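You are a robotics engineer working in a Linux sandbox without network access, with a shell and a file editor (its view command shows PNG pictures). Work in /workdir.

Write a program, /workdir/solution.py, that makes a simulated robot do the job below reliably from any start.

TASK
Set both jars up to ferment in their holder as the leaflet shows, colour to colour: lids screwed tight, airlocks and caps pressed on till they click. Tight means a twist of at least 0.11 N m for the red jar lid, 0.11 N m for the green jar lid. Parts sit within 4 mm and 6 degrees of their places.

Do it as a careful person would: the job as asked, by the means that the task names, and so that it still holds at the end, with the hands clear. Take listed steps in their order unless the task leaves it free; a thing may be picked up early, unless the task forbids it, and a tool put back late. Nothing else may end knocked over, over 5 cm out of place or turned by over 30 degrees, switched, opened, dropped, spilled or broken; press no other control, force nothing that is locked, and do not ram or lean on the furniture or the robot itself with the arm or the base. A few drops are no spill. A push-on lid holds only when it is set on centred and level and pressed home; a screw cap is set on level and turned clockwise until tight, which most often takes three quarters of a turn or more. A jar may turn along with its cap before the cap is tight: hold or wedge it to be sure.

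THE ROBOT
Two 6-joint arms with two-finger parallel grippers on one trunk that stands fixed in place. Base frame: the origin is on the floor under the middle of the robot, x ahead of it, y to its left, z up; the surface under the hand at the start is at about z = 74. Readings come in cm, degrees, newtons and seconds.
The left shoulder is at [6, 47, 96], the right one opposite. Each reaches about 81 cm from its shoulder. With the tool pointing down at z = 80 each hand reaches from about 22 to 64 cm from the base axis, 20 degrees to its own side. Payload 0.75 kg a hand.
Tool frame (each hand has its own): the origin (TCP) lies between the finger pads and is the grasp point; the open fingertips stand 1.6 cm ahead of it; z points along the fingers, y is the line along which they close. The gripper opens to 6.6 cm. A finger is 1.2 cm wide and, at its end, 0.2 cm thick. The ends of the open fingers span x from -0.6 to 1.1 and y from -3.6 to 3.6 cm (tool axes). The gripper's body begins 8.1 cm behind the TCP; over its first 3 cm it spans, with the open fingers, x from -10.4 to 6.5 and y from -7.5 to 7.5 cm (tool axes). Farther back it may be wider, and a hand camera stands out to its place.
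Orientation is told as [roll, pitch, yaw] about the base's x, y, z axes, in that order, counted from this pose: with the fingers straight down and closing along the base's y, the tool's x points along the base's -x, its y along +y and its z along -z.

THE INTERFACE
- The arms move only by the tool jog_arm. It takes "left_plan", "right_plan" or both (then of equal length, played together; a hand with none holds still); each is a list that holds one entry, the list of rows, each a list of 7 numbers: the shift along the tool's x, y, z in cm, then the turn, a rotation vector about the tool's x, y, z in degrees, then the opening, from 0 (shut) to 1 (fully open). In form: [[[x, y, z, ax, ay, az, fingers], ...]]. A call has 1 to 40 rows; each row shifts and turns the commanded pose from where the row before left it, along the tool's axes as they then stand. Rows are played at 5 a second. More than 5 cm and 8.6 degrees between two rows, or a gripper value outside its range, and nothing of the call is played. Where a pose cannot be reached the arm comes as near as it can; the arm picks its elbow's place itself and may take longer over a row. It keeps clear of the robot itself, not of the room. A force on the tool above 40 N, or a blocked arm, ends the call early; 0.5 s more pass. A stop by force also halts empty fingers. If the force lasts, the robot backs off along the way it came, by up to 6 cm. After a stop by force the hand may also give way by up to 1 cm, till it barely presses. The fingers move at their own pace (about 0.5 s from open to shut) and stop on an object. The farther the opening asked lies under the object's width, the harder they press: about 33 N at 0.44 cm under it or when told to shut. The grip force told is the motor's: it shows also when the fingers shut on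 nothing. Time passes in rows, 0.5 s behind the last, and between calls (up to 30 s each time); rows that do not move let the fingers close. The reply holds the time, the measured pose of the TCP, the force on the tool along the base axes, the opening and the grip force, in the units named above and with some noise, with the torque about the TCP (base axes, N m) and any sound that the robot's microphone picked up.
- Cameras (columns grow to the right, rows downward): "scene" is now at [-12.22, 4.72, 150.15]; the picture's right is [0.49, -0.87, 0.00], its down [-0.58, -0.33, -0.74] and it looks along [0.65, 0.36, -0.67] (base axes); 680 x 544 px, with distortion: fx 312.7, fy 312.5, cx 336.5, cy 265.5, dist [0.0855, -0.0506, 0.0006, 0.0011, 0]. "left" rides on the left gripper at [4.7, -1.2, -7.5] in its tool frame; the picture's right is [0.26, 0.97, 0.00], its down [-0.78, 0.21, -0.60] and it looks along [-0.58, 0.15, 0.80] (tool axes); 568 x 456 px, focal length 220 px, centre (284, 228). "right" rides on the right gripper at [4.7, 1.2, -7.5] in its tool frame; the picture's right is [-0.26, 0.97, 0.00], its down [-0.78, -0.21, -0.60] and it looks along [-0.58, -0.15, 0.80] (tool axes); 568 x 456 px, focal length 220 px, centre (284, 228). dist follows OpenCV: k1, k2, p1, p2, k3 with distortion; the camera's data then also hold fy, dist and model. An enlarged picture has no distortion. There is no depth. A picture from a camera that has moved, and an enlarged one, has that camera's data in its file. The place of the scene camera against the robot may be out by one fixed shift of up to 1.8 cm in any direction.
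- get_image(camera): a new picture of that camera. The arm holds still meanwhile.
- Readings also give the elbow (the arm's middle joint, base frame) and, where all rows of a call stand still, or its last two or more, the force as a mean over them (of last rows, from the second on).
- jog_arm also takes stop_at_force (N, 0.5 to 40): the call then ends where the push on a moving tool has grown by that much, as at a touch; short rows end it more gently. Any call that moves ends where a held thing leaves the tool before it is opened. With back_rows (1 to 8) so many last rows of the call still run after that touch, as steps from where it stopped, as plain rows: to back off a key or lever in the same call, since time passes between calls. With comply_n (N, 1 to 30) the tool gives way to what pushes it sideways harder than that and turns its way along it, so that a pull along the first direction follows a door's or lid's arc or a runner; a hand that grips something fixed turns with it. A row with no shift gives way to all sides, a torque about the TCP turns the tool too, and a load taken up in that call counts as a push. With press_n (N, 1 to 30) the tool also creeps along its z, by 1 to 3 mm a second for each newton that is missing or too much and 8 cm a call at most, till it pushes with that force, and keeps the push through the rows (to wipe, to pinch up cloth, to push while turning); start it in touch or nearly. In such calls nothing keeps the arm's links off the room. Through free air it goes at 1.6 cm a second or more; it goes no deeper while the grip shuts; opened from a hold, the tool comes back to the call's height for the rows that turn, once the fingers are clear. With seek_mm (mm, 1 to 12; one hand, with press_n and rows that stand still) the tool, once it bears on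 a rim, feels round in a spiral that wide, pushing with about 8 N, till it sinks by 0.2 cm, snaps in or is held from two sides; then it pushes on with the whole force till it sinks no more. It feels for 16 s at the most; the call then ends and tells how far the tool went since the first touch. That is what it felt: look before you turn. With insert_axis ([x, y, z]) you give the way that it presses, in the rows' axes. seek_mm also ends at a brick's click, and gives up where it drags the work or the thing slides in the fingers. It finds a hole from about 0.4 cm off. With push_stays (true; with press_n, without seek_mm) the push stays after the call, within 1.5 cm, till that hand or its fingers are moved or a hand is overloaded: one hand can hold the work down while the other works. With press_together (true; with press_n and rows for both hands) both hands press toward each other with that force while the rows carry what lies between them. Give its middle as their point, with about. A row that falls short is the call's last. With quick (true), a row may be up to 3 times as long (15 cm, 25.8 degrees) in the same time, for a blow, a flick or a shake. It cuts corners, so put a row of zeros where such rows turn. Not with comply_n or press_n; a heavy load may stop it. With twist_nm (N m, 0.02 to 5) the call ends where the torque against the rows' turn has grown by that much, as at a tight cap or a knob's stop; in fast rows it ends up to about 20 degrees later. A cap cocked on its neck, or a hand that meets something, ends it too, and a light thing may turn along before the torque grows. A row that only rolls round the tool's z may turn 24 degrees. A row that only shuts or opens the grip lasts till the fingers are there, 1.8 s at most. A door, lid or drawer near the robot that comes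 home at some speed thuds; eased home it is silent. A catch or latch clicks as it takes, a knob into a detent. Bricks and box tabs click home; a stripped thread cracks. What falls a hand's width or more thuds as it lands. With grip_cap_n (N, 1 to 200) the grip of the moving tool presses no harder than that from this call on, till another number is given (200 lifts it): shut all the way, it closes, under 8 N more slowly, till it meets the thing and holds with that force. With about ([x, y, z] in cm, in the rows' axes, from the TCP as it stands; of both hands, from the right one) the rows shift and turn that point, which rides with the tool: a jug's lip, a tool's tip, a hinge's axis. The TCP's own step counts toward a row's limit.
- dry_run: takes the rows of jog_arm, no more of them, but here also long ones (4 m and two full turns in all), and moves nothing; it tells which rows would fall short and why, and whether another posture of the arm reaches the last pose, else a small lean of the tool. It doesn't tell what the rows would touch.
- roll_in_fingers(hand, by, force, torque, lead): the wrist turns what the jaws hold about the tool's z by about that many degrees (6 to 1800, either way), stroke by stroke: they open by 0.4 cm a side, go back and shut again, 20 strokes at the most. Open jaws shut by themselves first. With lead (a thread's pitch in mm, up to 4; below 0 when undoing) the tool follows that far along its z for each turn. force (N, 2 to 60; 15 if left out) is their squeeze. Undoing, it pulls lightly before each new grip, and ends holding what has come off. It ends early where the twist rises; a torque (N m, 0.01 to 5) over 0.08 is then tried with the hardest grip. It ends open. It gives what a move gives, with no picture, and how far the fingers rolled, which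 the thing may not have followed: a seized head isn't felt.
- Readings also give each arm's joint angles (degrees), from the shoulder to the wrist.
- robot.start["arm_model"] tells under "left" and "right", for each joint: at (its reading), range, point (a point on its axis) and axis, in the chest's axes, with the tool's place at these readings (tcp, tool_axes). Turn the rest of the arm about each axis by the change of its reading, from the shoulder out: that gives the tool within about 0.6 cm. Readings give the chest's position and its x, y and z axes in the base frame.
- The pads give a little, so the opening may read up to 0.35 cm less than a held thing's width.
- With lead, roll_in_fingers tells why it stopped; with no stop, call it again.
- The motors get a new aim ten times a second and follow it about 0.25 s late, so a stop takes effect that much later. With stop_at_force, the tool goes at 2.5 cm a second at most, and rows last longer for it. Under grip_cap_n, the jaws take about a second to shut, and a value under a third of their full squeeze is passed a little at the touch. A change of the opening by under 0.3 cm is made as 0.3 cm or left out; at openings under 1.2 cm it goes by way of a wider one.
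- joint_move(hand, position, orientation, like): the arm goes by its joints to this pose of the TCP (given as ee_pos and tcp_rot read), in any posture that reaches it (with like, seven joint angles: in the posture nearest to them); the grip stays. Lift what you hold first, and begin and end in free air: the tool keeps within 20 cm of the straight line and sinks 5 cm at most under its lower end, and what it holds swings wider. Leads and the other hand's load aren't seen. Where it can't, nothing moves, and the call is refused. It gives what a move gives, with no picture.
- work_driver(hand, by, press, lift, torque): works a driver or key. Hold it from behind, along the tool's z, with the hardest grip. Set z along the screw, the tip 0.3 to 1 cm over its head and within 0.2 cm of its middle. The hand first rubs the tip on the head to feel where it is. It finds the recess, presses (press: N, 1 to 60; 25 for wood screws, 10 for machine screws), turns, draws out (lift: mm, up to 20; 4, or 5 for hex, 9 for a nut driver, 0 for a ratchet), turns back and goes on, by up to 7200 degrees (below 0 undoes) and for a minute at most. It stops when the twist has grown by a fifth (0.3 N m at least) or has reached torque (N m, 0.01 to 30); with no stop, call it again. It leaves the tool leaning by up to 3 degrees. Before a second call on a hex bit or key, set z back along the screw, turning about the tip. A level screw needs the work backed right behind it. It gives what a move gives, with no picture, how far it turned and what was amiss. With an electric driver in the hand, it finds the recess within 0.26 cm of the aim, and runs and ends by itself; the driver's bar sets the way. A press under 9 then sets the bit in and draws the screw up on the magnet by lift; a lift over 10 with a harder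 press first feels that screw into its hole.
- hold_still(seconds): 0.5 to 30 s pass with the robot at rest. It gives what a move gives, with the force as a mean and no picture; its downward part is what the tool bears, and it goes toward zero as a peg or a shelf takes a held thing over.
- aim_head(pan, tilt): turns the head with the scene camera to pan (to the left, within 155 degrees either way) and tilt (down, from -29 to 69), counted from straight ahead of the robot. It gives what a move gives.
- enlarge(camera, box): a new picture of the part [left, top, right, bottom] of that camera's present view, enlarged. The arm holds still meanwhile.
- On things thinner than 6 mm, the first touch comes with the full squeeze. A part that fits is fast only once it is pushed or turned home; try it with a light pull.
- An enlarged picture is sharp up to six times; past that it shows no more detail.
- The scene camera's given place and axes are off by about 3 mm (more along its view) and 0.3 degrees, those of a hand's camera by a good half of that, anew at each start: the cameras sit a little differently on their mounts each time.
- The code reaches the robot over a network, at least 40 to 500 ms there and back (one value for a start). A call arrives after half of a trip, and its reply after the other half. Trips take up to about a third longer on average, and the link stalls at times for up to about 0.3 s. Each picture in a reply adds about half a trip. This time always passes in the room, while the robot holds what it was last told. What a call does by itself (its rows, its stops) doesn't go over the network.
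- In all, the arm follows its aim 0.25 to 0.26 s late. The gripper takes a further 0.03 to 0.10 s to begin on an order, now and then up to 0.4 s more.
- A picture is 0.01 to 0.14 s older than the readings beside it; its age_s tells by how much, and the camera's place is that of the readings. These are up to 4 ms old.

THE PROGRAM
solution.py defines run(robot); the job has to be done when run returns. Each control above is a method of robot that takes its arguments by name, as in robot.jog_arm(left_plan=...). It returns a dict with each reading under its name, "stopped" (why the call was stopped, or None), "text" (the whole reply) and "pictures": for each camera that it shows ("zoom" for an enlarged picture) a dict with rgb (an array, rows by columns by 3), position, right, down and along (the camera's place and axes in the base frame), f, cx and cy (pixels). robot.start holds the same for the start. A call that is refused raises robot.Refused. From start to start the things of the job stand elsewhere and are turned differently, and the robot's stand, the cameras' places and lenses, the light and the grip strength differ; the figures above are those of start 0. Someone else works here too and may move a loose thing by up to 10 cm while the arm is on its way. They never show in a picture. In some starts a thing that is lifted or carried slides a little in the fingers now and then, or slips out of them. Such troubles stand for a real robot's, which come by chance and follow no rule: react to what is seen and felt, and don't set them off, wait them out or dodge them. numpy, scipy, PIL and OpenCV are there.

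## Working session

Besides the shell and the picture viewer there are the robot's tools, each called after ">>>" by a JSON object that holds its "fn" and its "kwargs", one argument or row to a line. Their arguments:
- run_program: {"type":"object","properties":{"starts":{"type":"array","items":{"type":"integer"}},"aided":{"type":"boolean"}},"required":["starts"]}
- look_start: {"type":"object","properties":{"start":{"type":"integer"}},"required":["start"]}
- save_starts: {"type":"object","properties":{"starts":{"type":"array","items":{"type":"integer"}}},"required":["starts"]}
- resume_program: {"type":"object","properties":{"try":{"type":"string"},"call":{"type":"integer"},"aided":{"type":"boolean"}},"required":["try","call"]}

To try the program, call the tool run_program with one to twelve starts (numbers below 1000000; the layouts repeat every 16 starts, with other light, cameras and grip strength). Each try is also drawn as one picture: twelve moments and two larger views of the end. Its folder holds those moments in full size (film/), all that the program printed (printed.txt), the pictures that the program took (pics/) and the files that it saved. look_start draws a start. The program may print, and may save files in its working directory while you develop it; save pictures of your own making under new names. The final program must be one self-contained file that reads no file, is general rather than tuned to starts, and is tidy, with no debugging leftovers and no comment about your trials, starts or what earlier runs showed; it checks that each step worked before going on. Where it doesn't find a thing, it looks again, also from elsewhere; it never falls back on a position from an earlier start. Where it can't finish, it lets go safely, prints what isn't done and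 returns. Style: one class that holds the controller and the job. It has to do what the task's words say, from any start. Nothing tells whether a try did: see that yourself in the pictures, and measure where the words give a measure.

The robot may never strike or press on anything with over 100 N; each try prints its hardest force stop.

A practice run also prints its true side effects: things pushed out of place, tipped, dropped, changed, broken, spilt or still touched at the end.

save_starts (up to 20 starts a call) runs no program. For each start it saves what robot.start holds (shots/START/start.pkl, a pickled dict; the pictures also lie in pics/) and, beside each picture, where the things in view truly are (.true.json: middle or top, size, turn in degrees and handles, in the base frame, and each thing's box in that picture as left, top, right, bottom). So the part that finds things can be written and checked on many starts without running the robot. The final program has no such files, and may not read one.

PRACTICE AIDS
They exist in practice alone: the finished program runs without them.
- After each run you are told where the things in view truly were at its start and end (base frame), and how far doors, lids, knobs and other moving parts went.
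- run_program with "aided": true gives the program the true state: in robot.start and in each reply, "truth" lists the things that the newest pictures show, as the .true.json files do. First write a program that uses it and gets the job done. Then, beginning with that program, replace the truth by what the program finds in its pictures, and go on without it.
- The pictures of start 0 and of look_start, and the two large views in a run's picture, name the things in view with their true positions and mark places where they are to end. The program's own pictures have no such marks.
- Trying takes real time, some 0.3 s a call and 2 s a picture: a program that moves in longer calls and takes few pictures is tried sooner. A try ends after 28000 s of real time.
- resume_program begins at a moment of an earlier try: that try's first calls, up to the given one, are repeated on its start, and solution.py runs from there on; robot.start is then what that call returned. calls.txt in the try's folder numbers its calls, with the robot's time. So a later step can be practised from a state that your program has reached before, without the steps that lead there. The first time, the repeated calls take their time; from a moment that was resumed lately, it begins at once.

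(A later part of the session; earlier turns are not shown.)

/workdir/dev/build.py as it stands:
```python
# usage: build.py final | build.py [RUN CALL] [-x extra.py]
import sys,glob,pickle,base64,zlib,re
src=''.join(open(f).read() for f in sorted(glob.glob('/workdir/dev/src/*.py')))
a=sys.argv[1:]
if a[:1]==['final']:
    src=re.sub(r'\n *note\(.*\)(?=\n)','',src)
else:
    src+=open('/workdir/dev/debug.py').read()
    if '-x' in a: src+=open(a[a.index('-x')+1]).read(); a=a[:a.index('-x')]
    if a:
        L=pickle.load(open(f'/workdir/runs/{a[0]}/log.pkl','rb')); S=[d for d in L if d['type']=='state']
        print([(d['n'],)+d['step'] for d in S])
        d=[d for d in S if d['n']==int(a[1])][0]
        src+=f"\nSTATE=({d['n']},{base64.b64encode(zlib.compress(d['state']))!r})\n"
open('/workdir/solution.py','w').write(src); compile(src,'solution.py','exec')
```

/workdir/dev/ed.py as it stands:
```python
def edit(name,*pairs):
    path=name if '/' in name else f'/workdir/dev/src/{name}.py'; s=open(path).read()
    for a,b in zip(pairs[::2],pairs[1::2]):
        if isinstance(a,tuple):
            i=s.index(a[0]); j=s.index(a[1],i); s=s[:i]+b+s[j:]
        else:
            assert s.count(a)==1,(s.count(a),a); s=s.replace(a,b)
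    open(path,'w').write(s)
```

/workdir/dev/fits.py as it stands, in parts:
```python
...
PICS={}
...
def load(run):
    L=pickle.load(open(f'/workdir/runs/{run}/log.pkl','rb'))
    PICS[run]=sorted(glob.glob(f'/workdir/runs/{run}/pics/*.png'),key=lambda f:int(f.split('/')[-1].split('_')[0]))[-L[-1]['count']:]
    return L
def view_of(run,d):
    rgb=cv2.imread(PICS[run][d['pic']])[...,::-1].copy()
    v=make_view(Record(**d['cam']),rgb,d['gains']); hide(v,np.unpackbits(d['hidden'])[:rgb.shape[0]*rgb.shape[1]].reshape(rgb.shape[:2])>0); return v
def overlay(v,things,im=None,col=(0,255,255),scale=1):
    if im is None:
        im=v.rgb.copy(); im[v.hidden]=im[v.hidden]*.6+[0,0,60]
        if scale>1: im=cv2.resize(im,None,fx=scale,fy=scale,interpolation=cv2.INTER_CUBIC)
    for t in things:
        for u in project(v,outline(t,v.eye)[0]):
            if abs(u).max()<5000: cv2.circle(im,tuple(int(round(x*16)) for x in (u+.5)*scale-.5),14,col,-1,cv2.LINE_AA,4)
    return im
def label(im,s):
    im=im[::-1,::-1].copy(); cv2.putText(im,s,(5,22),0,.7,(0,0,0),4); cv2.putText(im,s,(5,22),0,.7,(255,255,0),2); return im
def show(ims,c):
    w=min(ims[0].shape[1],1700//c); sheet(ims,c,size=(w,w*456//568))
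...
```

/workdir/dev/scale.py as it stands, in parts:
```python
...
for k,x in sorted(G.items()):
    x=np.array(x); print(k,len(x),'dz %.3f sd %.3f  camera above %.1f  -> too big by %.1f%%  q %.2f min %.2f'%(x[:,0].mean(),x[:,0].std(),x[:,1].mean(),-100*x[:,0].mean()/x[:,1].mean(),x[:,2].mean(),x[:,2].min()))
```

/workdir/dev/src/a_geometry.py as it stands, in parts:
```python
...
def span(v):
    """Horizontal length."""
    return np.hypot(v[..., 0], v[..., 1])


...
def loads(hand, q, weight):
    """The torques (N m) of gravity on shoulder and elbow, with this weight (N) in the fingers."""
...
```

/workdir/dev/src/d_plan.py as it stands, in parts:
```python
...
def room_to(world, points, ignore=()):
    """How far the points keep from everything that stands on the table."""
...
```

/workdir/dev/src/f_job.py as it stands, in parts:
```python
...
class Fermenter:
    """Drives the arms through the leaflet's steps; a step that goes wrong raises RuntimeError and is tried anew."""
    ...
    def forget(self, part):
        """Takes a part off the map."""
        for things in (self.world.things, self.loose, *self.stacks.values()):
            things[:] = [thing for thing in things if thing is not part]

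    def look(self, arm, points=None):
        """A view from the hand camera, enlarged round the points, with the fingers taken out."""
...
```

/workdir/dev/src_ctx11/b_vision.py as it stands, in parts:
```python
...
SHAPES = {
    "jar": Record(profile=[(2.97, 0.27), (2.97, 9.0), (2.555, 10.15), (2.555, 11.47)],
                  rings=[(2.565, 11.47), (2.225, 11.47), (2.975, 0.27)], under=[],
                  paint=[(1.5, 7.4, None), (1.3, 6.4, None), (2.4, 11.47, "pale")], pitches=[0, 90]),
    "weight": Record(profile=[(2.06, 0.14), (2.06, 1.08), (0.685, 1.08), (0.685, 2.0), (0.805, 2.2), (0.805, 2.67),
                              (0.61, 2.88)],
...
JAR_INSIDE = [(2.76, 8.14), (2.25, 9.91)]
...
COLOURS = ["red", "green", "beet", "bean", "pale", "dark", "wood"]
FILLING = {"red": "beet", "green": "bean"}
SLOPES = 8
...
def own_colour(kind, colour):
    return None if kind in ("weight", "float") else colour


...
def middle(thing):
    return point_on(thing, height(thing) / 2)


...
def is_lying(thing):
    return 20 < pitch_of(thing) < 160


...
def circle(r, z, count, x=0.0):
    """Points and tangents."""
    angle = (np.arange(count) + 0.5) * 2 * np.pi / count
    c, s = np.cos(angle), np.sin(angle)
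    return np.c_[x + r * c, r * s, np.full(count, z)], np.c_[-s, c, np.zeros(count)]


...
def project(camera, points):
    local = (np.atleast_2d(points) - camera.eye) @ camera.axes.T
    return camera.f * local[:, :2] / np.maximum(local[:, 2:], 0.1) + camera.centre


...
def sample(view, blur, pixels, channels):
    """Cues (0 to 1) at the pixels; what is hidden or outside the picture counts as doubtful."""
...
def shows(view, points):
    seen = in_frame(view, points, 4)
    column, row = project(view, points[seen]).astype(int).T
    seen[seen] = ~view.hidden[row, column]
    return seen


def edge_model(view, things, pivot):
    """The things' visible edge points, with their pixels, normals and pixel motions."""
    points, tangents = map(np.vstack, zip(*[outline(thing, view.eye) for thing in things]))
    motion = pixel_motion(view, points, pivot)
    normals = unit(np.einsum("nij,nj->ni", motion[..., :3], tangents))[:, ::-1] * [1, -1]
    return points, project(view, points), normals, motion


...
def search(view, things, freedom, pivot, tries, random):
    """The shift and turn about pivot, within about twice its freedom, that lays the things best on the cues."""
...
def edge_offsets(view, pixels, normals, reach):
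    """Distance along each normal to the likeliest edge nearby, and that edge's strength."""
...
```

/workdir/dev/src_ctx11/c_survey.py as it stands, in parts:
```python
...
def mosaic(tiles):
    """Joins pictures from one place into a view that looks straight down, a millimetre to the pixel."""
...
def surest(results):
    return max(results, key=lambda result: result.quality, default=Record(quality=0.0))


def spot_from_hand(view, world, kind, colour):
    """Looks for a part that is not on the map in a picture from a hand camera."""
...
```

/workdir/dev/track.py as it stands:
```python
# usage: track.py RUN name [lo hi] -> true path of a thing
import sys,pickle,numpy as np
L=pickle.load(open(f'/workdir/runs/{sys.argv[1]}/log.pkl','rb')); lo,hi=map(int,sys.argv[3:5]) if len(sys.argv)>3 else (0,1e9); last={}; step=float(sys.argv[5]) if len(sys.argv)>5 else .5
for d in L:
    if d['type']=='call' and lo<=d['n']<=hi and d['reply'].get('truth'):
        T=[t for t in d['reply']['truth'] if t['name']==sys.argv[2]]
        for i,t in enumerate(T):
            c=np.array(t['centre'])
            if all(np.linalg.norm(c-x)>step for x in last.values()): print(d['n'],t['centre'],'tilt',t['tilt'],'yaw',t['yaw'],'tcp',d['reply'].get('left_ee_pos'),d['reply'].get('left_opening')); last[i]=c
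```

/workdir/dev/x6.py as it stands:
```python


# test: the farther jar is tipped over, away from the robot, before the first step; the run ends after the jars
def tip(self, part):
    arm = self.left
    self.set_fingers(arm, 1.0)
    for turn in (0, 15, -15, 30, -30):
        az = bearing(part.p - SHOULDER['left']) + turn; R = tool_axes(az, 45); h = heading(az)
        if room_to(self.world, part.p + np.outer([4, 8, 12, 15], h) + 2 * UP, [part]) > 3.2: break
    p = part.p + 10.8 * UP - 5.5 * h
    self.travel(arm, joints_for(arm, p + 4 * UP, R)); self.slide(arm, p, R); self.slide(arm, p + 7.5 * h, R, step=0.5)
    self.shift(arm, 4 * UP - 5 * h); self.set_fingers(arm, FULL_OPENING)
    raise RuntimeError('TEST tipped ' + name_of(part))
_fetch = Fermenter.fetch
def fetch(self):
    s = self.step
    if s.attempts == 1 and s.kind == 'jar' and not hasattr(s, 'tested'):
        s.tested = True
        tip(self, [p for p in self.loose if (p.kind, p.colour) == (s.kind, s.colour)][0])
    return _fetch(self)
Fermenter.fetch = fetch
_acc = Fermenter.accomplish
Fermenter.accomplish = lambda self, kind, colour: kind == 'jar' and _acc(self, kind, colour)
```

```bash
cd /workdir; for s in 83 84 85 82; do echo "=== $s"; awk '/TEST tipped/{f=1} f' runs/047_start$s/trace.txt | grep -E "jar (red|green) q|pose|TROUBLE|righting|scout|width" | cut -c1-140 | head -16; done; cd dev; python3 track.py 047_start84 "bean jar" 0 200 1; python3 track.py 047_start83 "beet jar" 0 200 1;  python3 track.py 047_start85 "bean jar" 0 200 1; sed -n 12,40p fits.py; cat poses.py
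```

```text
=== 83
   [67] TROUBLE TEST tipped red jar 
   [76] jar red q0.64 [61.08 23.67 76.97] 90 1
   [85] pose q0.45 pitch 0 [53.41 28.9  79.71]
   [85] TROUBLE the red jar is not where it seemed to be 
   [94] jar red q0.62 [56.28 27.8  76.97] 90 0
   [103] pose q0.72 pitch 90 [58.39 28.09 76.86]
   [103] righting left 78 cost 8.3 pitch 0 [49.   30.   74.03]
   [110] width 5.8
   [122] TROUBLE the red jar had fallen over 
   [140] pose q0.86 pitch 0 [49.68 29.6  79.62]
   [147] width 5.84
   [148] TROUBLE the red jar is not between the fingers 
   [159] jar red q0.64 [50.55 29.33 79.74] 0 0
   [168] pose q0.87 pitch 0 [50.46 29.45 79.6 ]
   [175] width 5.8
   [217] TROUBLE TEST tipped green jar 
=== 84
   [67] TROUBLE TEST tipped green jar 
   [76] jar green q0.65 [64.05 36.41 76.97] 90 1
   [85] pose q0.33 pitch 0 [59.02 36.45 79.81]
   [85] TROUBLE the green jar is not where it seemed to be 
   [94] jar green q0.68 [60.73 36.25 76.97] 90 0
   [103] pose q0.59 pitch 90 [63.84 36.47 76.74]
   [103] TROUBLE the green jar is not where it seemed to be 
   [112] jar green q0.32 [45.39  2.05 76.97] 90 0
[112] t283 cpu34 scout jar green
   [161] TROUBLE no green jar is to be seen 
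   [170] jar green q0.33 [45.39  2.05 76.97] 90 0
[170] t467 cpu59 scout jar green
   [219] TROUBLE no green jar is to be seen 
   [228] jar green q0.32 [45.38  2.04 76.97] 90 0
[228] t652 cpu86 scout jar green
   [277] TROUBLE no green jar is to be seen 
=== 85
   [68] TROUBLE TEST tipped green jar 
   [77] jar green q0.68 [61.43 46.04 76.97] 90 1
   [86] pose q0.41 pitch 0 [56.17 47.49 79.89]
   [86] TROUBLE the green jar is not where it seemed to be 
   [95] jar green q0.68 [58.2  46.24 76.97] 90 0
   [104] pose q0.62 pitch 90 [61.23 46.09 77.01]
   [104] righting left 90 cost 0.0 pitch 90 [46.27 45.   76.97]
   [111] width 5.8
   [121] TROUBLE the green jar had fallen over 
   [139] pose q0.83 pitch 90 [51.99 44.9  76.85]
   [139] righting left 68 cost 1.1 pitch 0 [52. 39. 74.]
   [146] width 5.8
   [157] TROUBLE the green jar had fallen over 
   [175] pose q0.86 pitch 0 [52.72 38.49 79.7 ]
   [182] width 5.8
   [226] TROUBLE TEST tipped red jar 
=== 82
   [68] TROUBLE TEST tipped green jar 
   [77] jar green q0.73 [42.97 21.35 76.97] 90 1
   [86] pose q0.82 pitch 90 [43.04 21.24 76.92]
   [86] righting left 60 cost 2.0 pitch 0 [40. 15. 74.]
   [93] width 5.83
   [104] TROUBLE the green jar had fallen over 
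   [123] pose q0.84 pitch 0 [40.3  14.53 79.75]
   [130] width 5.83
   [171] TROUBLE TEST tipped red jar 
   [180] jar red q0.77 [ 26.89 -10.12  76.97] 90 1
   [189] pose q0.77 pitch 90 [ 26.91 -10.18  76.91]
   [189] righting right -54 cost 1.6 pitch 0 [31. -6. 74.]
   [196] width 5.8
   [207] TROUBLE the red jar had fallen over 
   [225] pose q0.83 pitch 0 [31.   -5.45 79.72]
   [230] TROUBLE the red jar is not where it was 
1 [55.4, 36.2, 79.7] tilt 0 yaw 138.0 tcp [27.99, 7.62, 104.68] 6.6
65 [63.1, 36.6, 77.0] tilt 90 yaw 93.0 tcp [58.57, 36.12, 85.1] 1.01
1 [53.0, 26.8, 79.7] tilt 0 yaw 33.0 tcp [32.59, 13.84, 104.24] 6.6
65 [60.5, 27.5, 77.0] tilt 90 yaw 95.0 tcp [54.56, 26.75, 84.58] 1.03
111 [58.2, 27.2, 77.3] tilt 90 yaw 95.0 tcp [58.62, 27.41, 77.76] 5.8
112 [58.2, 26.9, 80.7] tilt 90 yaw 96.0 tcp [58.6, 27.11, 81.15] 5.8
113 [54.0, 27.4, 86.2] tilt 2 yaw -24.0 tcp [54.13, 28.14, 86.49] 5.8
114 [51.6, 29.3, 82.8] tilt 1 yaw -33.0 tcp [51.71, 29.93, 82.94] 5.8
117 [51.4, 29.5, 80.0] tilt 2 yaw -33.0 tcp [51.54, 30.16, 80.17] 5.8
148 [52.6, 29.0, 79.8] tilt 1 yaw -39.0 tcp [52.37, 28.86, 85.35] 4.9
176 [52.9, 28.7, 83.1] tilt 1 yaw -40.0 tcp [52.76, 28.55, 85.04] 5.8
179 [51.5, 5.1, 86.8] tilt 0 yaw -89.0 tcp [51.37, 4.88, 88.88] 5.8
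181 [51.4, 5.0, 85.3] tilt 0 yaw -89.0 tcp [51.27, 4.75, 87.44] 5.8
187 [51.3, 5.2, 84.1] tilt 0 yaw -89.0 tcp [51.23, 5.03, 86.27] 5.8
190 [51.3, 5.4, 83.1] tilt 0 yaw -89.0 tcp [51.21, 5.15, 85.22] 5.8
198 [51.2, 5.5, 82.0] tilt 0 yaw -89.0 tcp [51.11, 5.27, 84.06] 5.8
1 [53.1, 45.5, 79.7] tilt 0 yaw -140.0 tcp [37.82, 17.86, 100.02] 6.59
66 [60.7, 44.9, 77.0] tilt 90 yaw -94.0 tcp [56.35, 45.4, 85.15] 1.04
112 [61.0, 44.8, 80.2] tilt 90 yaw -94.0 tcp [61.05, 44.83, 81.21] 5.8
113 [51.4, 43.7, 79.6] tilt 90 yaw -90.0 tcp [51.47, 43.78, 80.61] 5.8
116 [51.2, 43.8, 77.0] tilt 90 yaw -91.0 tcp [51.24, 43.84, 78.01] 5.8
147 [51.3, 43.7, 80.1] tilt 90 yaw -91.0 tcp [51.5, 43.74, 80.59] 5.8
148 [47.9, 38.6, 81.0] tilt 1 yaw 150.0 tcp [48.22, 38.58, 81.69] 5.8
149 [51.5, 37.7, 82.6] tilt 1 yaw 132.0 tcp [51.74, 37.83, 83.13] 5.8
152 [51.6, 37.7, 80.0] tilt 1 yaw 132.0 tcp [51.78, 37.83, 80.55] 5.8
183 [52.4, 37.1, 83.1] tilt 1 yaw 133.0 tcp [52.41, 36.89, 84.58] 5.8
186 [40.6, 16.0, 87.0] tilt 0 yaw 141.0 tcp [40.91, 16.43, 88.54] 5.8
188 [41.2, 15.3, 86.6] tilt 1 yaw 141.0 tcp [41.53, 15.7, 88.11] 5.8
189 [41.1, 15.8, 85.0] tilt 0 yaw 141.0 tcp [41.46, 16.26, 86.53] 5.8
195 [40.8, 16.2, 84.0] tilt 0 yaw 141.0 tcp [41.17, 16.6, 85.46] 5.8
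def view_of(run,d):
    rgb=cv2.imread(PICS[run][d['pic']])[...,::-1].copy()
    v=make_view(Record(**d['cam']),rgb,d['gains']); hide(v,np.unpackbits(d['hidden'])[:rgb.shape[0]*rgb.shape[1]].reshape(rgb.shape[:2])>0); return v
def overlay(v,things,im=None,col=(0,255,255),scale=1):
    if im is None:
        im=v.rgb.copy(); im[v.hidden]=im[v.hidden]*.6+[0,0,60]
        if scale>1: im=cv2.resize(im,None,fx=scale,fy=scale,interpolation=cv2.INTER_CUBIC)
    for t in things:
        for u in project(v,outline(t,v.eye)[0]):
            if abs(u).max()<5000: cv2.circle(im,tuple(int(round(x*16)) for x in (u+.5)*scale-.5),14,col,-1,cv2.LINE_AA,4)
    return im
def label(im,s):
    im=im[::-1,::-1].copy(); cv2.putText(im,s,(5,22),0,.7,(0,0,0),4); cv2.putText(im,s,(5,22),0,.7,(255,255,0),2); return im
def show(ims,c):
    w=min(ims[0].shape[1],1700//c); sheet(ims,c,size=(w,w*456//568))
if __name__=='__main__':
    run=sys.argv[1]; P={}
    for i,d in enumerate(x for x in load(run) if x['type']=='fit'):
        n=d['n']; k=d['things'][0].kind
        if eval(sys.argv[2]): P.setdefault(d['pic'],[]).append(d)
    ims=[]
    for pic,D in P.items():
        v=view_of(run,D[0]); im=None
        for d,col in zip(D,[(0,255,255),(255,0,255),(255,255,0),(0,0,255)]*3): im=overlay(v,d['out'],im,col)
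        ims.append(label(im,f"{D[0]['n']} "+' '.join(f"{d['things'][0].kind}{d['quality']:.2f}" for d in D)))
    show(ims,int(sys.argv[3]) if len(sys.argv)>3 else 4)
# usage: poses.py RUN:CALL ... -> the best fit in each of the views of the inspection that ended at that call
from fits import *
ims=[]
for a in sys.argv[1:]:
    run,n=a.split(':'); n=int(n); F=[d for d in load(run) if d['type']=='fit' and d['n']==n and d['tries']==[1500]]
    cams={}
    for d in F: cams.setdefault(tuple(d['cam']['q']),[]).append(d)
    for k,D in enumerate(cams.values()):
        d=dict(max(D,key=lambda d:d['quality'])); d['pic']-=len(cams)-1-k; v=view_of(run,d)
        ims.append(label(overlay(v,d['out']),f"{run[-2:]}:{n} {d['things'][0].kind} q{d['quality']:.2f} p{pitch_of(d['out'][0]):.0f}"))
show(ims,6)
```

```bash
cd /workdir/dev; python3 poses.py 047_start84:85 047_start84:103 047_start83:85 047_start83:103 047_start85:86 047_start85:104
```

```text
(no output)
```

View /workdir/pics/a.png

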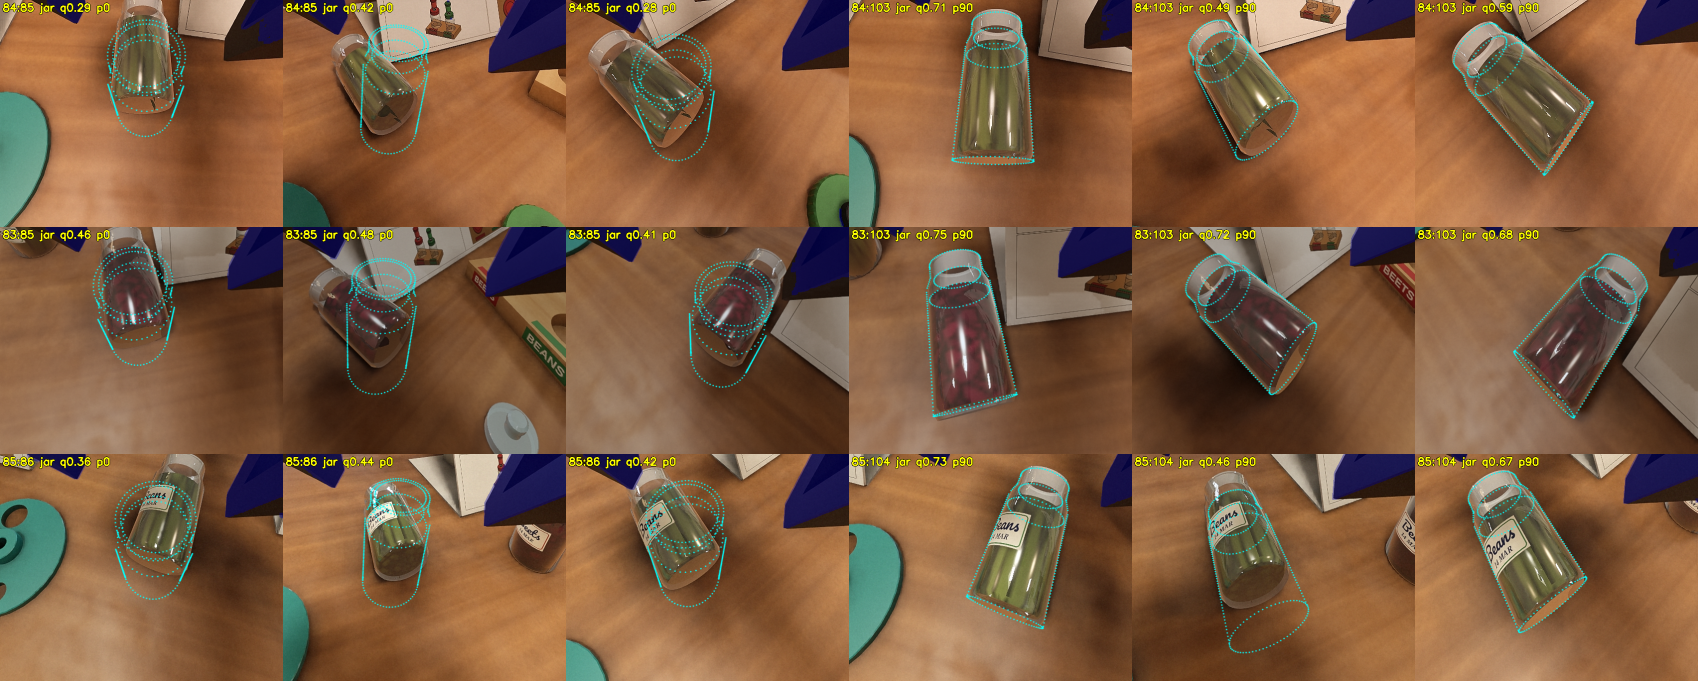

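```bash
cd /workdir/dev; python3 track.py 047_start82 "beet jar" 200 260 0.5; sed -n '/\[140\] pose/,/\[148\] TROUBLE/p' ../runs/047_start83/trace.txt | cut -c1-150; python3 track.py 047_start83 "beet jar" 116 150 0.15; cat t_insp.py; cat resurvey.py; grep -l "righting" ../runs/*/trace.txt
```

```text
200 [30.9, -5.2, 82.7] tilt 1 yaw -94.0 tcp [27.66, 51.97, 109.95] 6.6
202 [30.5, -5.2, 79.8] tilt 1 yaw -94.0 tcp [27.65, 51.97, 109.95] 6.6
228 [32.1, -14.2, 79.8] tilt 0 yaw -82.0 tcp [27.61, -2.98, 88.71] 6.6
258 [30.4, -9.5, 80.0] tilt 1 yaw -82.0 tcp [29.15, -10.85, 82.12] 5.83
259 [30.8, -9.8, 83.5] tilt 1 yaw -82.0 tcp [29.51, -11.06, 85.61] 5.83
   [140] pose q0.86 pitch 0 [49.68 29.6  79.62]
   [140] tilt 25 cost 0.2
[140] t327 cpu35 pick jar 
   [144] fit jarx1 q0.82 shift [ 0.04 -0.04  0.07] turn [-0.  0.  0.]
   [146] grasp error [-0.    0.11 -0.08] force [-4.0, 1.4, 1.5]
   [147] width 5.84
   [148] TROUBLE the red jar is not between the fingers 
116 [51.6, 29.3, 82.8] tilt 1 yaw -33.0 tcp None None
117 [51.4, 29.5, 80.0] tilt 2 yaw -33.0 tcp [51.54, 30.16, 80.17] 5.8
118 [51.7, 29.4, 80.3] tilt 2 yaw -32.0 tcp [51.79, 30.13, 80.49] 5.8
119 [51.8, 29.0, 79.8] tilt 0 yaw -34.0 tcp [51.91, 30.11, 80.69] 6.6
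148 [52.6, 29.0, 79.8] tilt 1 yaw -39.0 tcp [52.37, 28.86, 85.35] 4.9
from fits import *
for run in sys.argv[1:]:
    L=load(run); ns=sorted({d['n'] for d in L if d['type']=='fit' and d['tries']==[1500]})
    for n in ns:
        F=[d for d in L if d['type']=='fit' and d['n']==n and d['tries']==[1500]]
        kind=F[0]['things'][0].kind; nv=len({tuple(d['cam']['q']) for d in F})
        Q=np.array([d['quality'] for d in F]).reshape(-1,nv); k=Q.mean(1).argmax(); d=F[k*nv+Q[k].argmax()]; c=middle(d['out'][0])
        T=[t for t in F[0]['truth'] if t['name'].endswith(kind)]
        t=min(T,key=lambda t:span(np.array(t['centre'])-c),default=None)
        print(run,n,kind,Q[k],'mean %.2f'%Q[k].mean(),'pitch %.0f'%pitch_of(d['out'][0]),'TRUE',t and (t['tilt'],round(span(np.array(t['centre'])-c),1)))
from fits import *
import json,re
def surveys(run):
    L=load(run); pic=-1; out=[]; state=None; tiles=[]
    for d in L:
        if d['type']=='state' and not tiles: state=d['state']
        if d['type']=='call' and d['name'] in('enlarge','get_image'):
            pic+=1
            if d['name']=='enlarge' and d['args']['camera']=='scene': tiles.append(PICS[run][pic]); n=d['n']; truth=d['reply'].get('truth'); continue
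        if d['type']=='call' and tiles: out.append((n,tiles,state,truth)); tiles=[]
    return out
def tile(f):
    j=json.load(open(f[:-4]+'.json')); j=j.get('camera',j) if isinstance(j.get('camera'),dict) else j
    return camera_of(dict(j,rgb=cv2.imread(f)[...,::-1].copy()))
if __name__=='__main__':
    S=surveys('033_start6'); print([s[0] for s in S]); print(open(S[0][1][0][:-4]+'.json').read())
../runs/040_start49/trace.txt
../runs/040_start50/trace.txt
../runs/040_start52/trace.txt
../runs/041_start49/trace.txt
../runs/041_start50/trace.txt
../runs/041_start52/trace.txt
../runs/042_start50/trace.txt
../runs/042_start53/trace.txt
../runs/042_start55/trace.txt
../runs/044_start64/trace.txt
../runs/044_start69/trace.txt
../runs/047_start82/trace.txt
../runs/047_start83/trace.txt
../runs/047_start84/trace.txt
../runs/047_start85/trace.txt
```

```bash
cd /workdir/dev; cat > t_lying.py <<'E'
# per-ring and per-paint hit rates of lying jars in hand views
from fits import *
E={};P={}
for run in ['047_start82','047_start83','047_start84','047_start85','040_start49','040_start50','040_start52','041_start49','041_start50','041_start52']:
    F=[d for d in load(run) if d['type']=='fit' and d['things'][0].kind=='jar' and len(d['things'])==1 and is_lying(d['out'][0])]
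    groups={}
    for d in F: groups.setdefault((d['n'],tuple(d['cam']['q'])),[]).append(d)
    for (n,q),D in groups.items():
        d=dict(max(D,key=lambda d:d['quality']))
        if d['tries']==[1500]:
            qs=[k[1] for k in groups if k[0]==n]; d['pic']-=len(qs)-1-qs.index(q)
        if d['quality']<.48: continue
        v=view_of(run,d); t=d['out'][0]; pts,px,nn,_=edge_model(v,[t],t.p); s=shows(v,pts); off,st=edge_offsets(v,px[s],nn[s],1.5); met=(abs(off)<1.3)&(st>.03)
        loc=(pts[s]-t.p)@t.R; o=[]
        rings=SHAPES['jar'].rings+JAR_INSIDE; used=np.zeros(len(loc),bool)
        for r,z in rings:
            m=(abs(span(loc)-r)<.004)&(abs(loc[:,2]-z)<.004); used|=m
            if m.sum(): E.setdefault((r,z),[]).append((met[m].mean(),m.sum()))
        E.setdefault('side',[]).append((met[~used].mean(),(~used).sum()))
        own=FILLING[t.colour]
        for r,z,c in [(r,z,None) for r in(1.0,1.8) for z in(0.6,1.2,1.9,3,4.5,6,7.5,8.5)]+[(r,z,'pale') for r in(1.0,1.6,2.2) for z in(10.3,10.7,11.2)]:
            sp=circle(r,z,14)[0]@t.R.T+t.p; s2=shows(v,sp)
            if s2.any(): P.setdefault((r,z,c or own),[]).append(sample(v,1.5,project(v,sp[s2]),SLOPES+COLOURS.index(c or own)).mean())
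        print(run[-2:],n,t.colour,'%.2f'%d['quality'],end=' | ')
print()
for k,x in E.items(): print(k,np.mean(x,0))
for k,x in sorted(P.items(),key=lambda k:(k[0][2],k[0][:2])): print(k,'%.2f min %.2f'%(np.mean(x),np.min(x)),end=' ; ')
E
python3 t_lying.py
```

```text
82 86 green 0.82 | 82 86 green 0.82 | 82 86 green 0.82 | 82 90 green 0.78 | 82 189 red 0.75 | 82 189 red 0.71 | 82 189 red 0.85 | 82 193 red 0.72 | 83 103 red 0.75 | 83 103 red 0.72 | 83 103 red 0.68 | 83 107 red 0.81 | 83 232 green 0.49 | 84 103 green 0.71 | 84 103 green 0.49 | 84 103 green 0.59 | 84 127 green 0.53 | 84 140 green 0.58 | 84 143 green 0.56 | 84 198 green 0.57 | 84 243 green 0.48 | 84 256 green 0.56 | 84 314 green 0.59 | 84 372 green 0.53 | 84 426 red 0.81 | 84 426 red 0.67 | 84 426 red 0.84 | 84 431 red 0.76 | 84 462 red 0.48 | 85 104 green 0.73 | 85 104 green 0.67 | 85 108 green 0.76 | 85 115 green 0.69 | 85 121 green 0.73 | 85 139 green 0.85 | 85 139 green 0.81 | 85 139 green 0.83 | 85 143 green 0.86 | 85 175 green 0.49 | 85 244 red 0.83 | 85 244 red 0.58 | 85 244 red 0.80 | 85 248 red 0.59 | 85 255 red 0.52 | 85 261 red 0.63 | 85 279 red 0.78 | 85 279 red 0.77 | 85 279 red 0.75 | 85 283 red 0.76 | 49 94 green 0.66 | 49 94 green 0.77 | 49 94 green 0.72 | 49 98 green 0.83 | 49 128 green 0.51 | 49 128 green 0.53 | 49 226 red 0.51 | 49 342 red 0.56 | 49 458 red 0.49 | 50 91 green 0.78 | 50 91 green 0.81 | 50 95 green 0.78 | 50 125 green 0.59 | 50 125 green 0.51 | 50 125 green 0.57 | 50 200 red 0.77 | 50 200 red 0.70 | 50 200 red 0.79 | 50 204 red 0.72 | 50 234 red 0.56 | 50 234 red 0.49 | 50 234 red 0.52 | 52 92 green 0.57 | 52 92 green 0.50 | 52 92 green 0.55 | 52 96 green 0.60 | 52 136 green 0.66 | 52 142 green 0.58 | 52 142 green 0.52 | 52 146 green 0.56 | 52 176 green 0.77 | 52 176 green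 0.77 | 52 176 green 0.80 | 52 180 green 0.77 | 52 210 green 0.54 | 52 210 green 0.53 | 52 210 green 0.49 | 52 287 red 0.59 | 52 287 red 0.52 | 52 287 red 0.60 | 52 311 red 0.57 | 52 311 red 0.52 | 52 311 red 0.60 | 52 335 red 0.56 | 52 335 red 0.51 | 52 335 red 0.59 | 52 359 red 0.55 | 52 359 red 0.52 | 52 359 red 0.60 | 52 383 red 0.56 | 52 383 red 0.52 | 52 383 red 0.60 | 52 407 red 0.58 | 52 407 red 0.52 | 52 407 red 0.58 | 52 431 red 0.56 | 52 431 red 0.53 | 52 431 red 0.60 | 49 94 green 0.74 | 49 94 green 0.80 | 49 94 green 0.72 | 49 98 green 0.86 | 49 203 red 0.82 | 49 203 red 0.73 | 49 203 red 0.70 | 49 207 red 0.81 | 50 91 green 0.79 | 50 91 green 0.82 | 50 95 green 0.80 | 50 199 red 0.82 | 50 199 red 0.71 | 50 199 red 0.74 | 50 203 red 0.55 | 52 92 green 0.79 | 52 92 green 0.72 | 52 92 green 0.79 | 52 96 green 0.81 | 52 202 red 0.76 | 52 202 red 0.67 | 52 202 red 0.67 | 52 206 red 0.77 | 
(2.565, 11.47) [ 0.75 36.57]
(2.975, 0.27) [ 0.46 38.74]
(2.76, 8.14) [ 0.52 48.  ]
(2.25, 9.91) [ 0.42 47.82]
side [  0.68 103.41]
(2.225, 11.47) [ 0.76 60.81]
(1.0, 0.6, 'bean') 0.62 min 0.00 ; (1.0, 1.2, 'bean') 0.68 min 0.00 ; (1.0, 1.9, 'bean') 0.67 min 0.00 ; (1.0, 3, 'bean') 0.56 min 0.00 ; (1.0, 4.5, 'bean') 0.51 min 0.00 ; (1.0, 6, 'bean') 0.77 min 0.00 ; (1.0, 7.5, 'bean') 0.82 min 0.00 ; (1.0, 8.5, 'bean') 0.59 min 0.00 ; (1.8, 0.6, 'bean') 0.58 min 0.00 ; (1.8, 1.2, 'bean') 0.66 min 0.00 ; (1.8, 1.9, 'bean') 0.65 min 0.00 ; (1.8, 3, 'bean') 0.58 min 0.00 ; (1.8, 4.5, 'bean') 0.47 min 0.00 ; (1.8, 6, 'bean') 0.72 min 0.00 ; (1.8, 7.5, 'bean') 0.79 min 0.00 ; (1.8, 8.5, 'bean') 0.53 min 0.00 ; (1.0, 0.6, 'beet') 0.47 min 0.00 ; (1.0, 1.2, 'beet') 0.48 min 0.00 ; (1.0, 1.9, 'beet') 0.49 min 0.00 ; (1.0, 3, 'beet') 0.43 min 0.00 ; (1.0, 4.5, 'beet') 0.41 min 0.00 ; (1.0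, 6, 'beet') 0.79 min 0.00 ; (1.0, 7.5, 'beet') 0.83 min 0.08 ; (1.0, 8.5, 'beet') 0.62 min 0.00 ; (1.8, 0.6, 'beet') 0.47 min 0.00 ; (1.8, 1.2, 'beet') 0.48 min 0.00 ; (1.8, 1.9, 'beet') 0.49 min 0.00 ; (1.8, 3, 'beet') 0.43 min 0.00 ; (1.8, 4.5, 'beet') 0.44 min 0.00 ; (1.8, 6, 'beet') 0.74 min 0.11 ; (1.8, 7.5, 'beet') 0.84 min 0.24 ; (1.8, 8.5, 'beet') 0.56 min 0.00 ; (1.0, 10.3, 'pale') 0.76 min 0.00 ; (1.0, 10.7, 'pale') 0.77 min 0.00 ; (1.0, 11.2, 'pale') 0.79 min 0.00 ; (1.6, 10.3, 'pale') 0.79 min 0.00 ; (1.6, 10.7, 'pale') 0.82 min 0.00 ; (1.6, 11.2, 'pale') 0.82 min 0.00 ; (2.2, 10.3, 'pale') 0.77 min 0.00 ; (2.2, 10.7, 'pale') 0.81 min 0.00 ; (2.2, 11.2, 'pale') 0.81 min 0.00 ; 
```

```bash
cd /workdir/dev; python3 t_insp.py 047_start82 047_start83 047_start84 047_start85 042_start50 042_start53 042_start55 041_start49 041_start50 041_start52 044_start64 044_start65 044_start69 045_start70 045_start74 045_start76 045_start77 045_start78 045_start80 2>&1 | awk '{m=$(NF-5)} {print}' | cut -c5-110 | awk '{for(i=1;i<=NF;i++) if($i=="mean") m=$(i+1)} m<0.70'
```

```text
start83 85 jar [0.46 0.48 0.41] mean 0.45 pitch 0 TRUE (90, np.float64(7.2))
start84 85 jar [0.29 0.42 0.28] mean 0.33 pitch 0 TRUE (90, np.float64(4.1))
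start84 103 jar [0.71 0.49 0.59] mean 0.59 pitch 90 TRUE (90, np.float64(0.8))
start85 86 jar [0.36 0.44 0.42] mean 0.41 pitch 0 TRUE (90, np.float64(5.2))
start85 104 jar [0.73 0.46 0.67] mean 0.62 pitch 90 TRUE (90, np.float64(1.3))
start50 232 weight [0.6  0.75 0.63] mean 0.66 pitch 127 TRUE (180, np.float64(1.5))
start50 278 weight [0.12 0.37] mean 0.24 pitch 90 TRUE (0, np.float64(47.7))
start50 383 weight [0.05 0.1 ] mean 0.07 pitch 127 TRUE (0, np.float64(48.4))
start50 439 weight [0.07 0.29] mean 0.18 pitch 90 TRUE (0, np.float64(52.3))
start50 543 weight [0.17 0.29] mean 0.23 pitch 90 TRUE (0, np.float64(47.1))
start50 599 weight [0.27 0.3 ] mean 0.29 pitch 90 TRUE (0, np.float64(52.8))
start50 433 weight [0.52 0.48] mean 0.50 pitch 127 TRUE (0, np.float64(44.1))
start50 489 weight [0.47 0.54] mean 0.50 pitch 127 TRUE (0, np.float64(43.7))
start50 542 weight [0.11] mean 0.11 pitch 127 TRUE (0, np.float64(51.6))
start50 656 weight [0.04 0.07] mean 0.05 pitch 127 TRUE (0, np.float64(49.8))
start50 712 weight [0.45 0.51] mean 0.48 pitch 127 TRUE (0, np.float64(44.3))
start50 768 weight [0.54 0.49] mean 0.51 pitch 127 TRUE (0, np.float64(44.0))
```

```bash
cd /workdir/dev; python3 fits.py 047_start84 "113<=n<=161" 5
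```

```text
(no output)
```

View /workdir/pics/a.png

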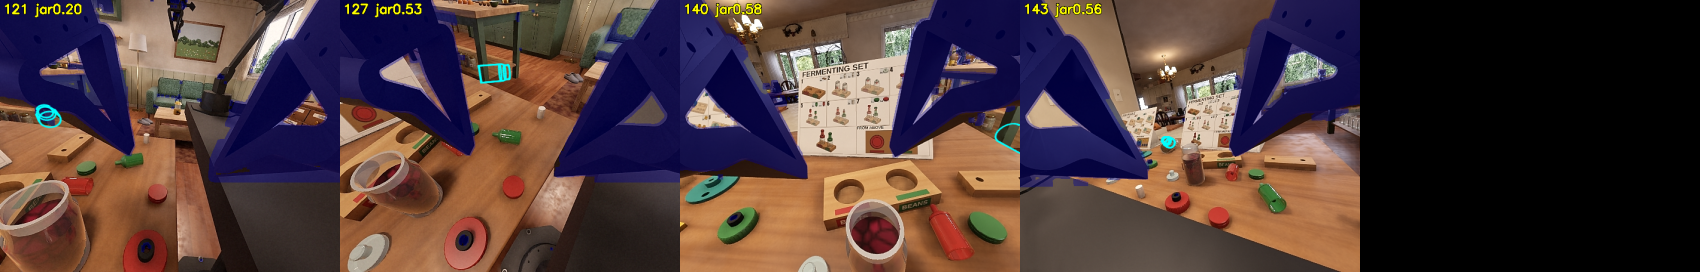

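```bash
cd /workdir/dev; cat > t_scout.py <<'E'
# replays the scouting views of a run: t_scout.py RUN lo hi kind colour
from resurvey import *
run,lo,hi,kind,colour=sys.argv[1],int(sys.argv[2]),int(sys.argv[3]),sys.argv[4],sys.argv[5]; colour=own_colour(kind,colour)
L=load(run); st=pickle.loads([d for d in L if d['type']=='state' and lo<=d['n']<=lo+2][0]['state']); job=Fermenter.__new__(Fermenter); vars(job).update(st); pic=-1; ims=[]
for d in L:
    if d['type']!='call': continue
    if d['name']=='hold_still': still=d['reply']
    if d['name'] in('enlarge','get_image'):
        pic+=1
        if lo<=d['n']<=hi and d['args']['camera']!='scene':
            f=PICS[run][pic]; j=json.load(open(f[:-4]+'.json')); j=j.get('camera',j) if isinstance(j.get('camera'),dict) else j
            job.robot=Record(hold_still=lambda **k:still,enlarge=lambda **k:dict(pictures=dict(zoom=dict(j,rgb=cv2.imread(f)[...,::-1].copy()))))
            v=job.look(job.arms[d['args']['camera']]); w=job.world
            a=spot_from_hand(v,w,kind,colour); b=spot_from_hand(v,Record(**{**vars(w),'clutter':w.clutter[:0]}),kind,colour)
            print(d['n'],'%.2f'%a.quality,a.quality and middle(a.thing),'| no clutter %.2f'%b.quality,b.quality and middle(b.thing))
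            ims.append(label(overlay(v,b.things if b.quality else []),f"{d['n']} {b.quality:.2f}"))
show(ims,4)
E
python3 t_scout.py 047_start84 112 161 jar green
```

```text
115 0.00 0.0 | no clutter 0.00 0.0
118 0.00 0.0 | no clutter 0.00 0.0
121 0.20 [ 74.32 -33.52  76.98] | no clutter 0.20 [ 74.32 -33.52  76.98]
124 0.00 0.0 | no clutter 0.00 0.0
127 0.53 [ 60.29 -34.71  77.  ] | no clutter 0.53 [ 60.29 -34.71  77.  ]
130 0.00 0.0 | no clutter 0.00 0.0
133 0.00 0.0 | no clutter 0.00 0.0
136 0.00 0.0 | no clutter 0.64 [63.98 36.37 76.91]
140 0.58 [ 65.14 -31.94  76.97] | no clutter 0.58 [ 65.14 -31.94  76.97]
143 0.56 [71.61 44.61 76.93] | no clutter 0.56 [71.61 44.61 76.93]
146 0.00 0.0 | no clutter 0.00 0.0
149 0.00 0.0 | no clutter 0.00 0.0
152 0.00 0.0 | no clutter 0.00 0.0
155 0.00 0.0 | no clutter 0.00 0.0
158 0.00 0.0 | no clutter 0.00 0.0
161 0.00 0.0 | no clutter 0.00 0.0
```

View /workdir/pics/a.png

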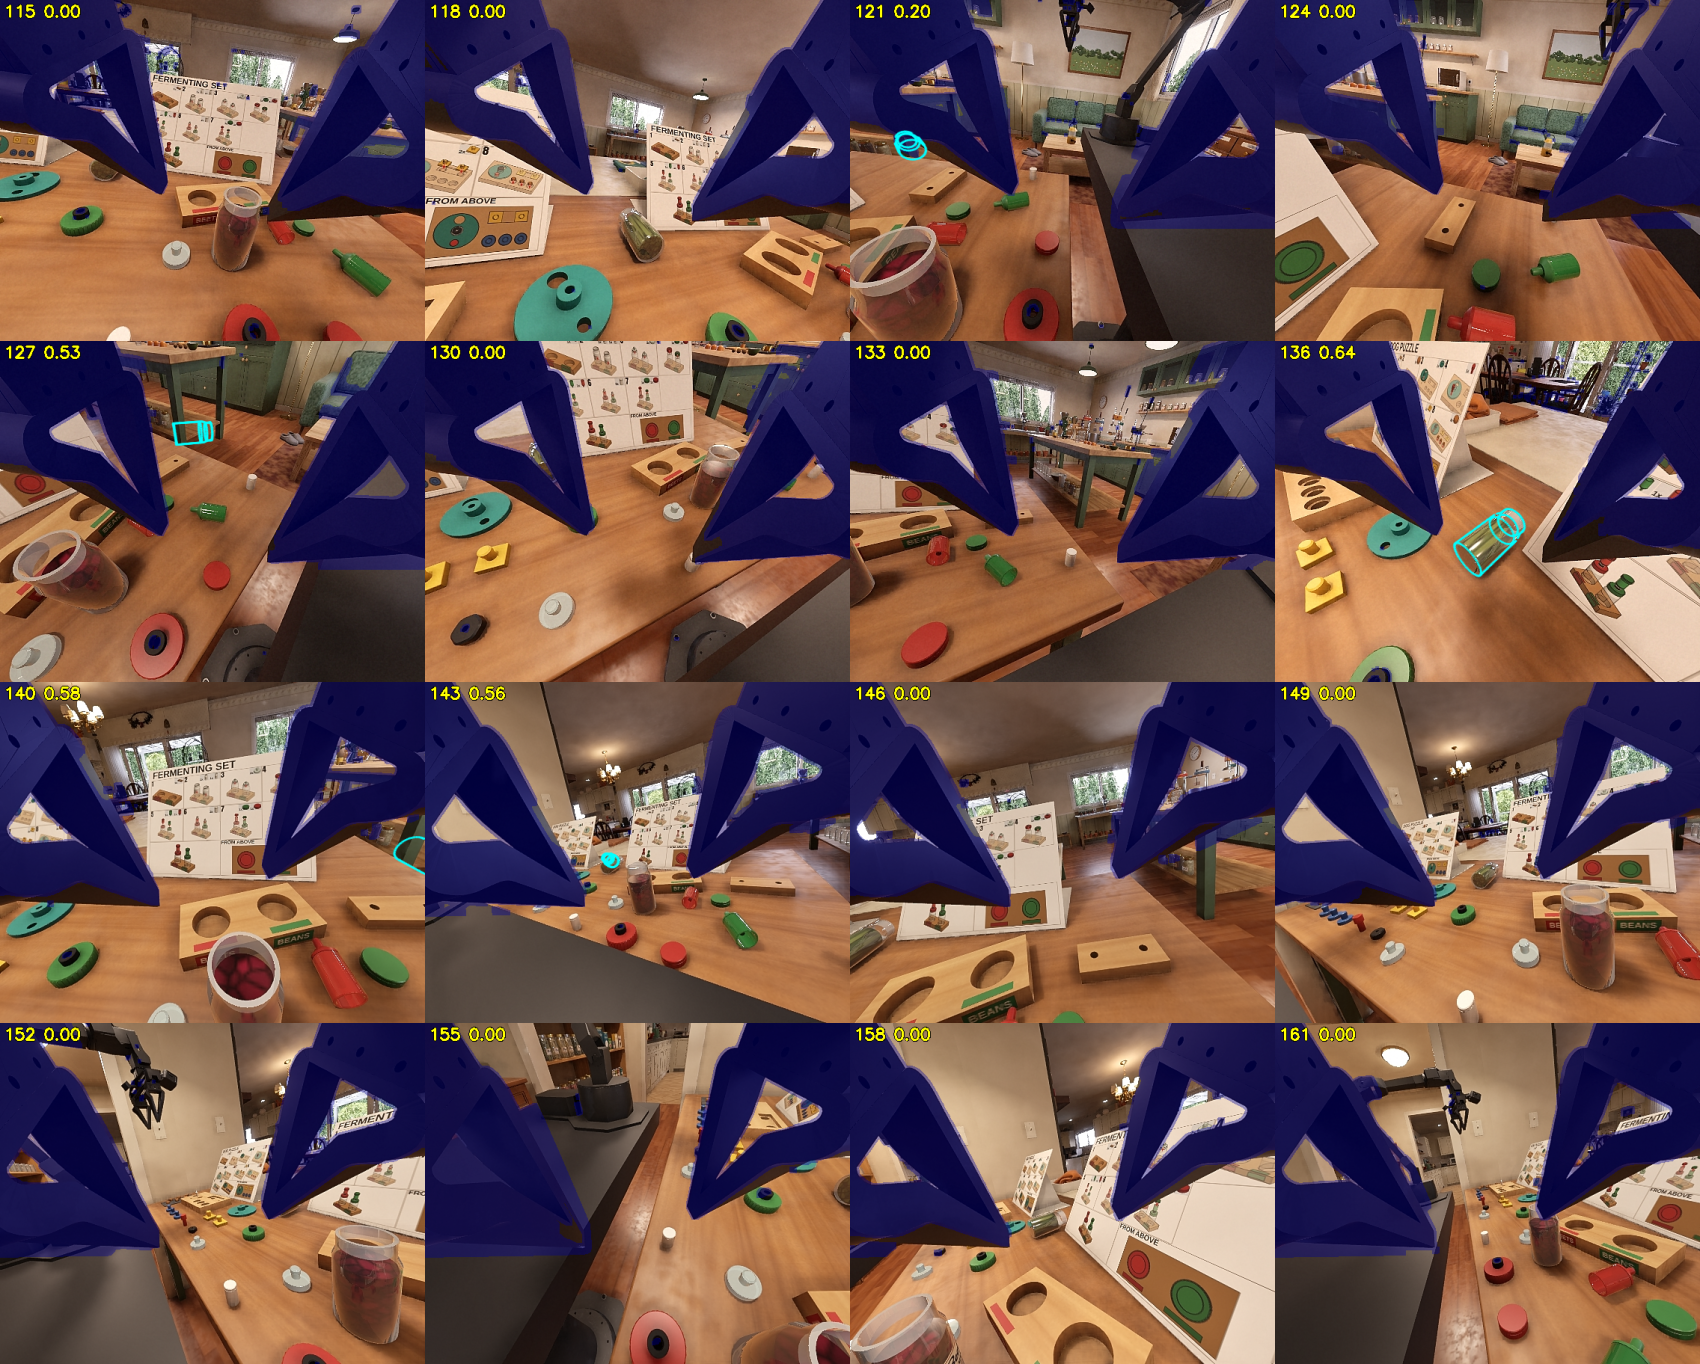

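```bash
cd /workdir/dev; python3 - <<'E'
from ed import edit
edit('c_survey',
'''    """Looks for a part that is not on the map in a picture from a hand camera."""
    flat = mosaic([view])
''','''    """Looks in a picture from a hand camera for a part that is not on the map, or only as clutter."""
    flat, tidy = mosaic([view]), Record(**{**vars(world), "clutter": np.empty((0, 3))})
''',
'room_to(world, middle(result.thing)[None]) < 0.8','room_to(tidy, middle(result.thing)[None]) < 0.8',
'''    """The way of resting, near where the part is mapped, that these close views confirm best.
''','''    """The best fit of that way of resting, near where the part is mapped, which these close views confirm best.
''',
'''            options.append(Record(quality=quality, thing=surest(results).thing))
    return surest(options)
''','''            options.append(Record(quality=quality, best=surest(results)))
    return surest(options).best
''')
edit('f_job','''            if result.quality < 0.6:
                self.forget(part)
                self.world.mirages''','''            if result.quality < 0.62:
                self.forget(part)
                self.world.mirages''')
E
python3 t_insp.py 042_start50 042_start53 042_start55 041_start49 041_start50 041_start52 044_start64 044_start65 044_start69 045_start70 045_start74 045_start76 045_start77 045_start78 045_start80 2>&1 | cut -c5-110 | python3 -c "
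import sys,re
for l in sys.stdin:
    q=[float(x) for x in re.search(r'\[(.*)\]',l)[1].split()]
    if .5<max(q)<.75: print(l,end='')"
python3 build.py -x x6.py
```

```text
start50 433 weight [0.52 0.48] mean 0.50 pitch 127 TRUE (0, np.float64(44.1))
start50 489 weight [0.47 0.54] mean 0.50 pitch 127 TRUE (0, np.float64(43.7))
start50 712 weight [0.45 0.51] mean 0.48 pitch 127 TRUE (0, np.float64(44.3))
start50 768 weight [0.54 0.49] mean 0.51 pitch 127 TRUE (0, np.float64(44.0))
```

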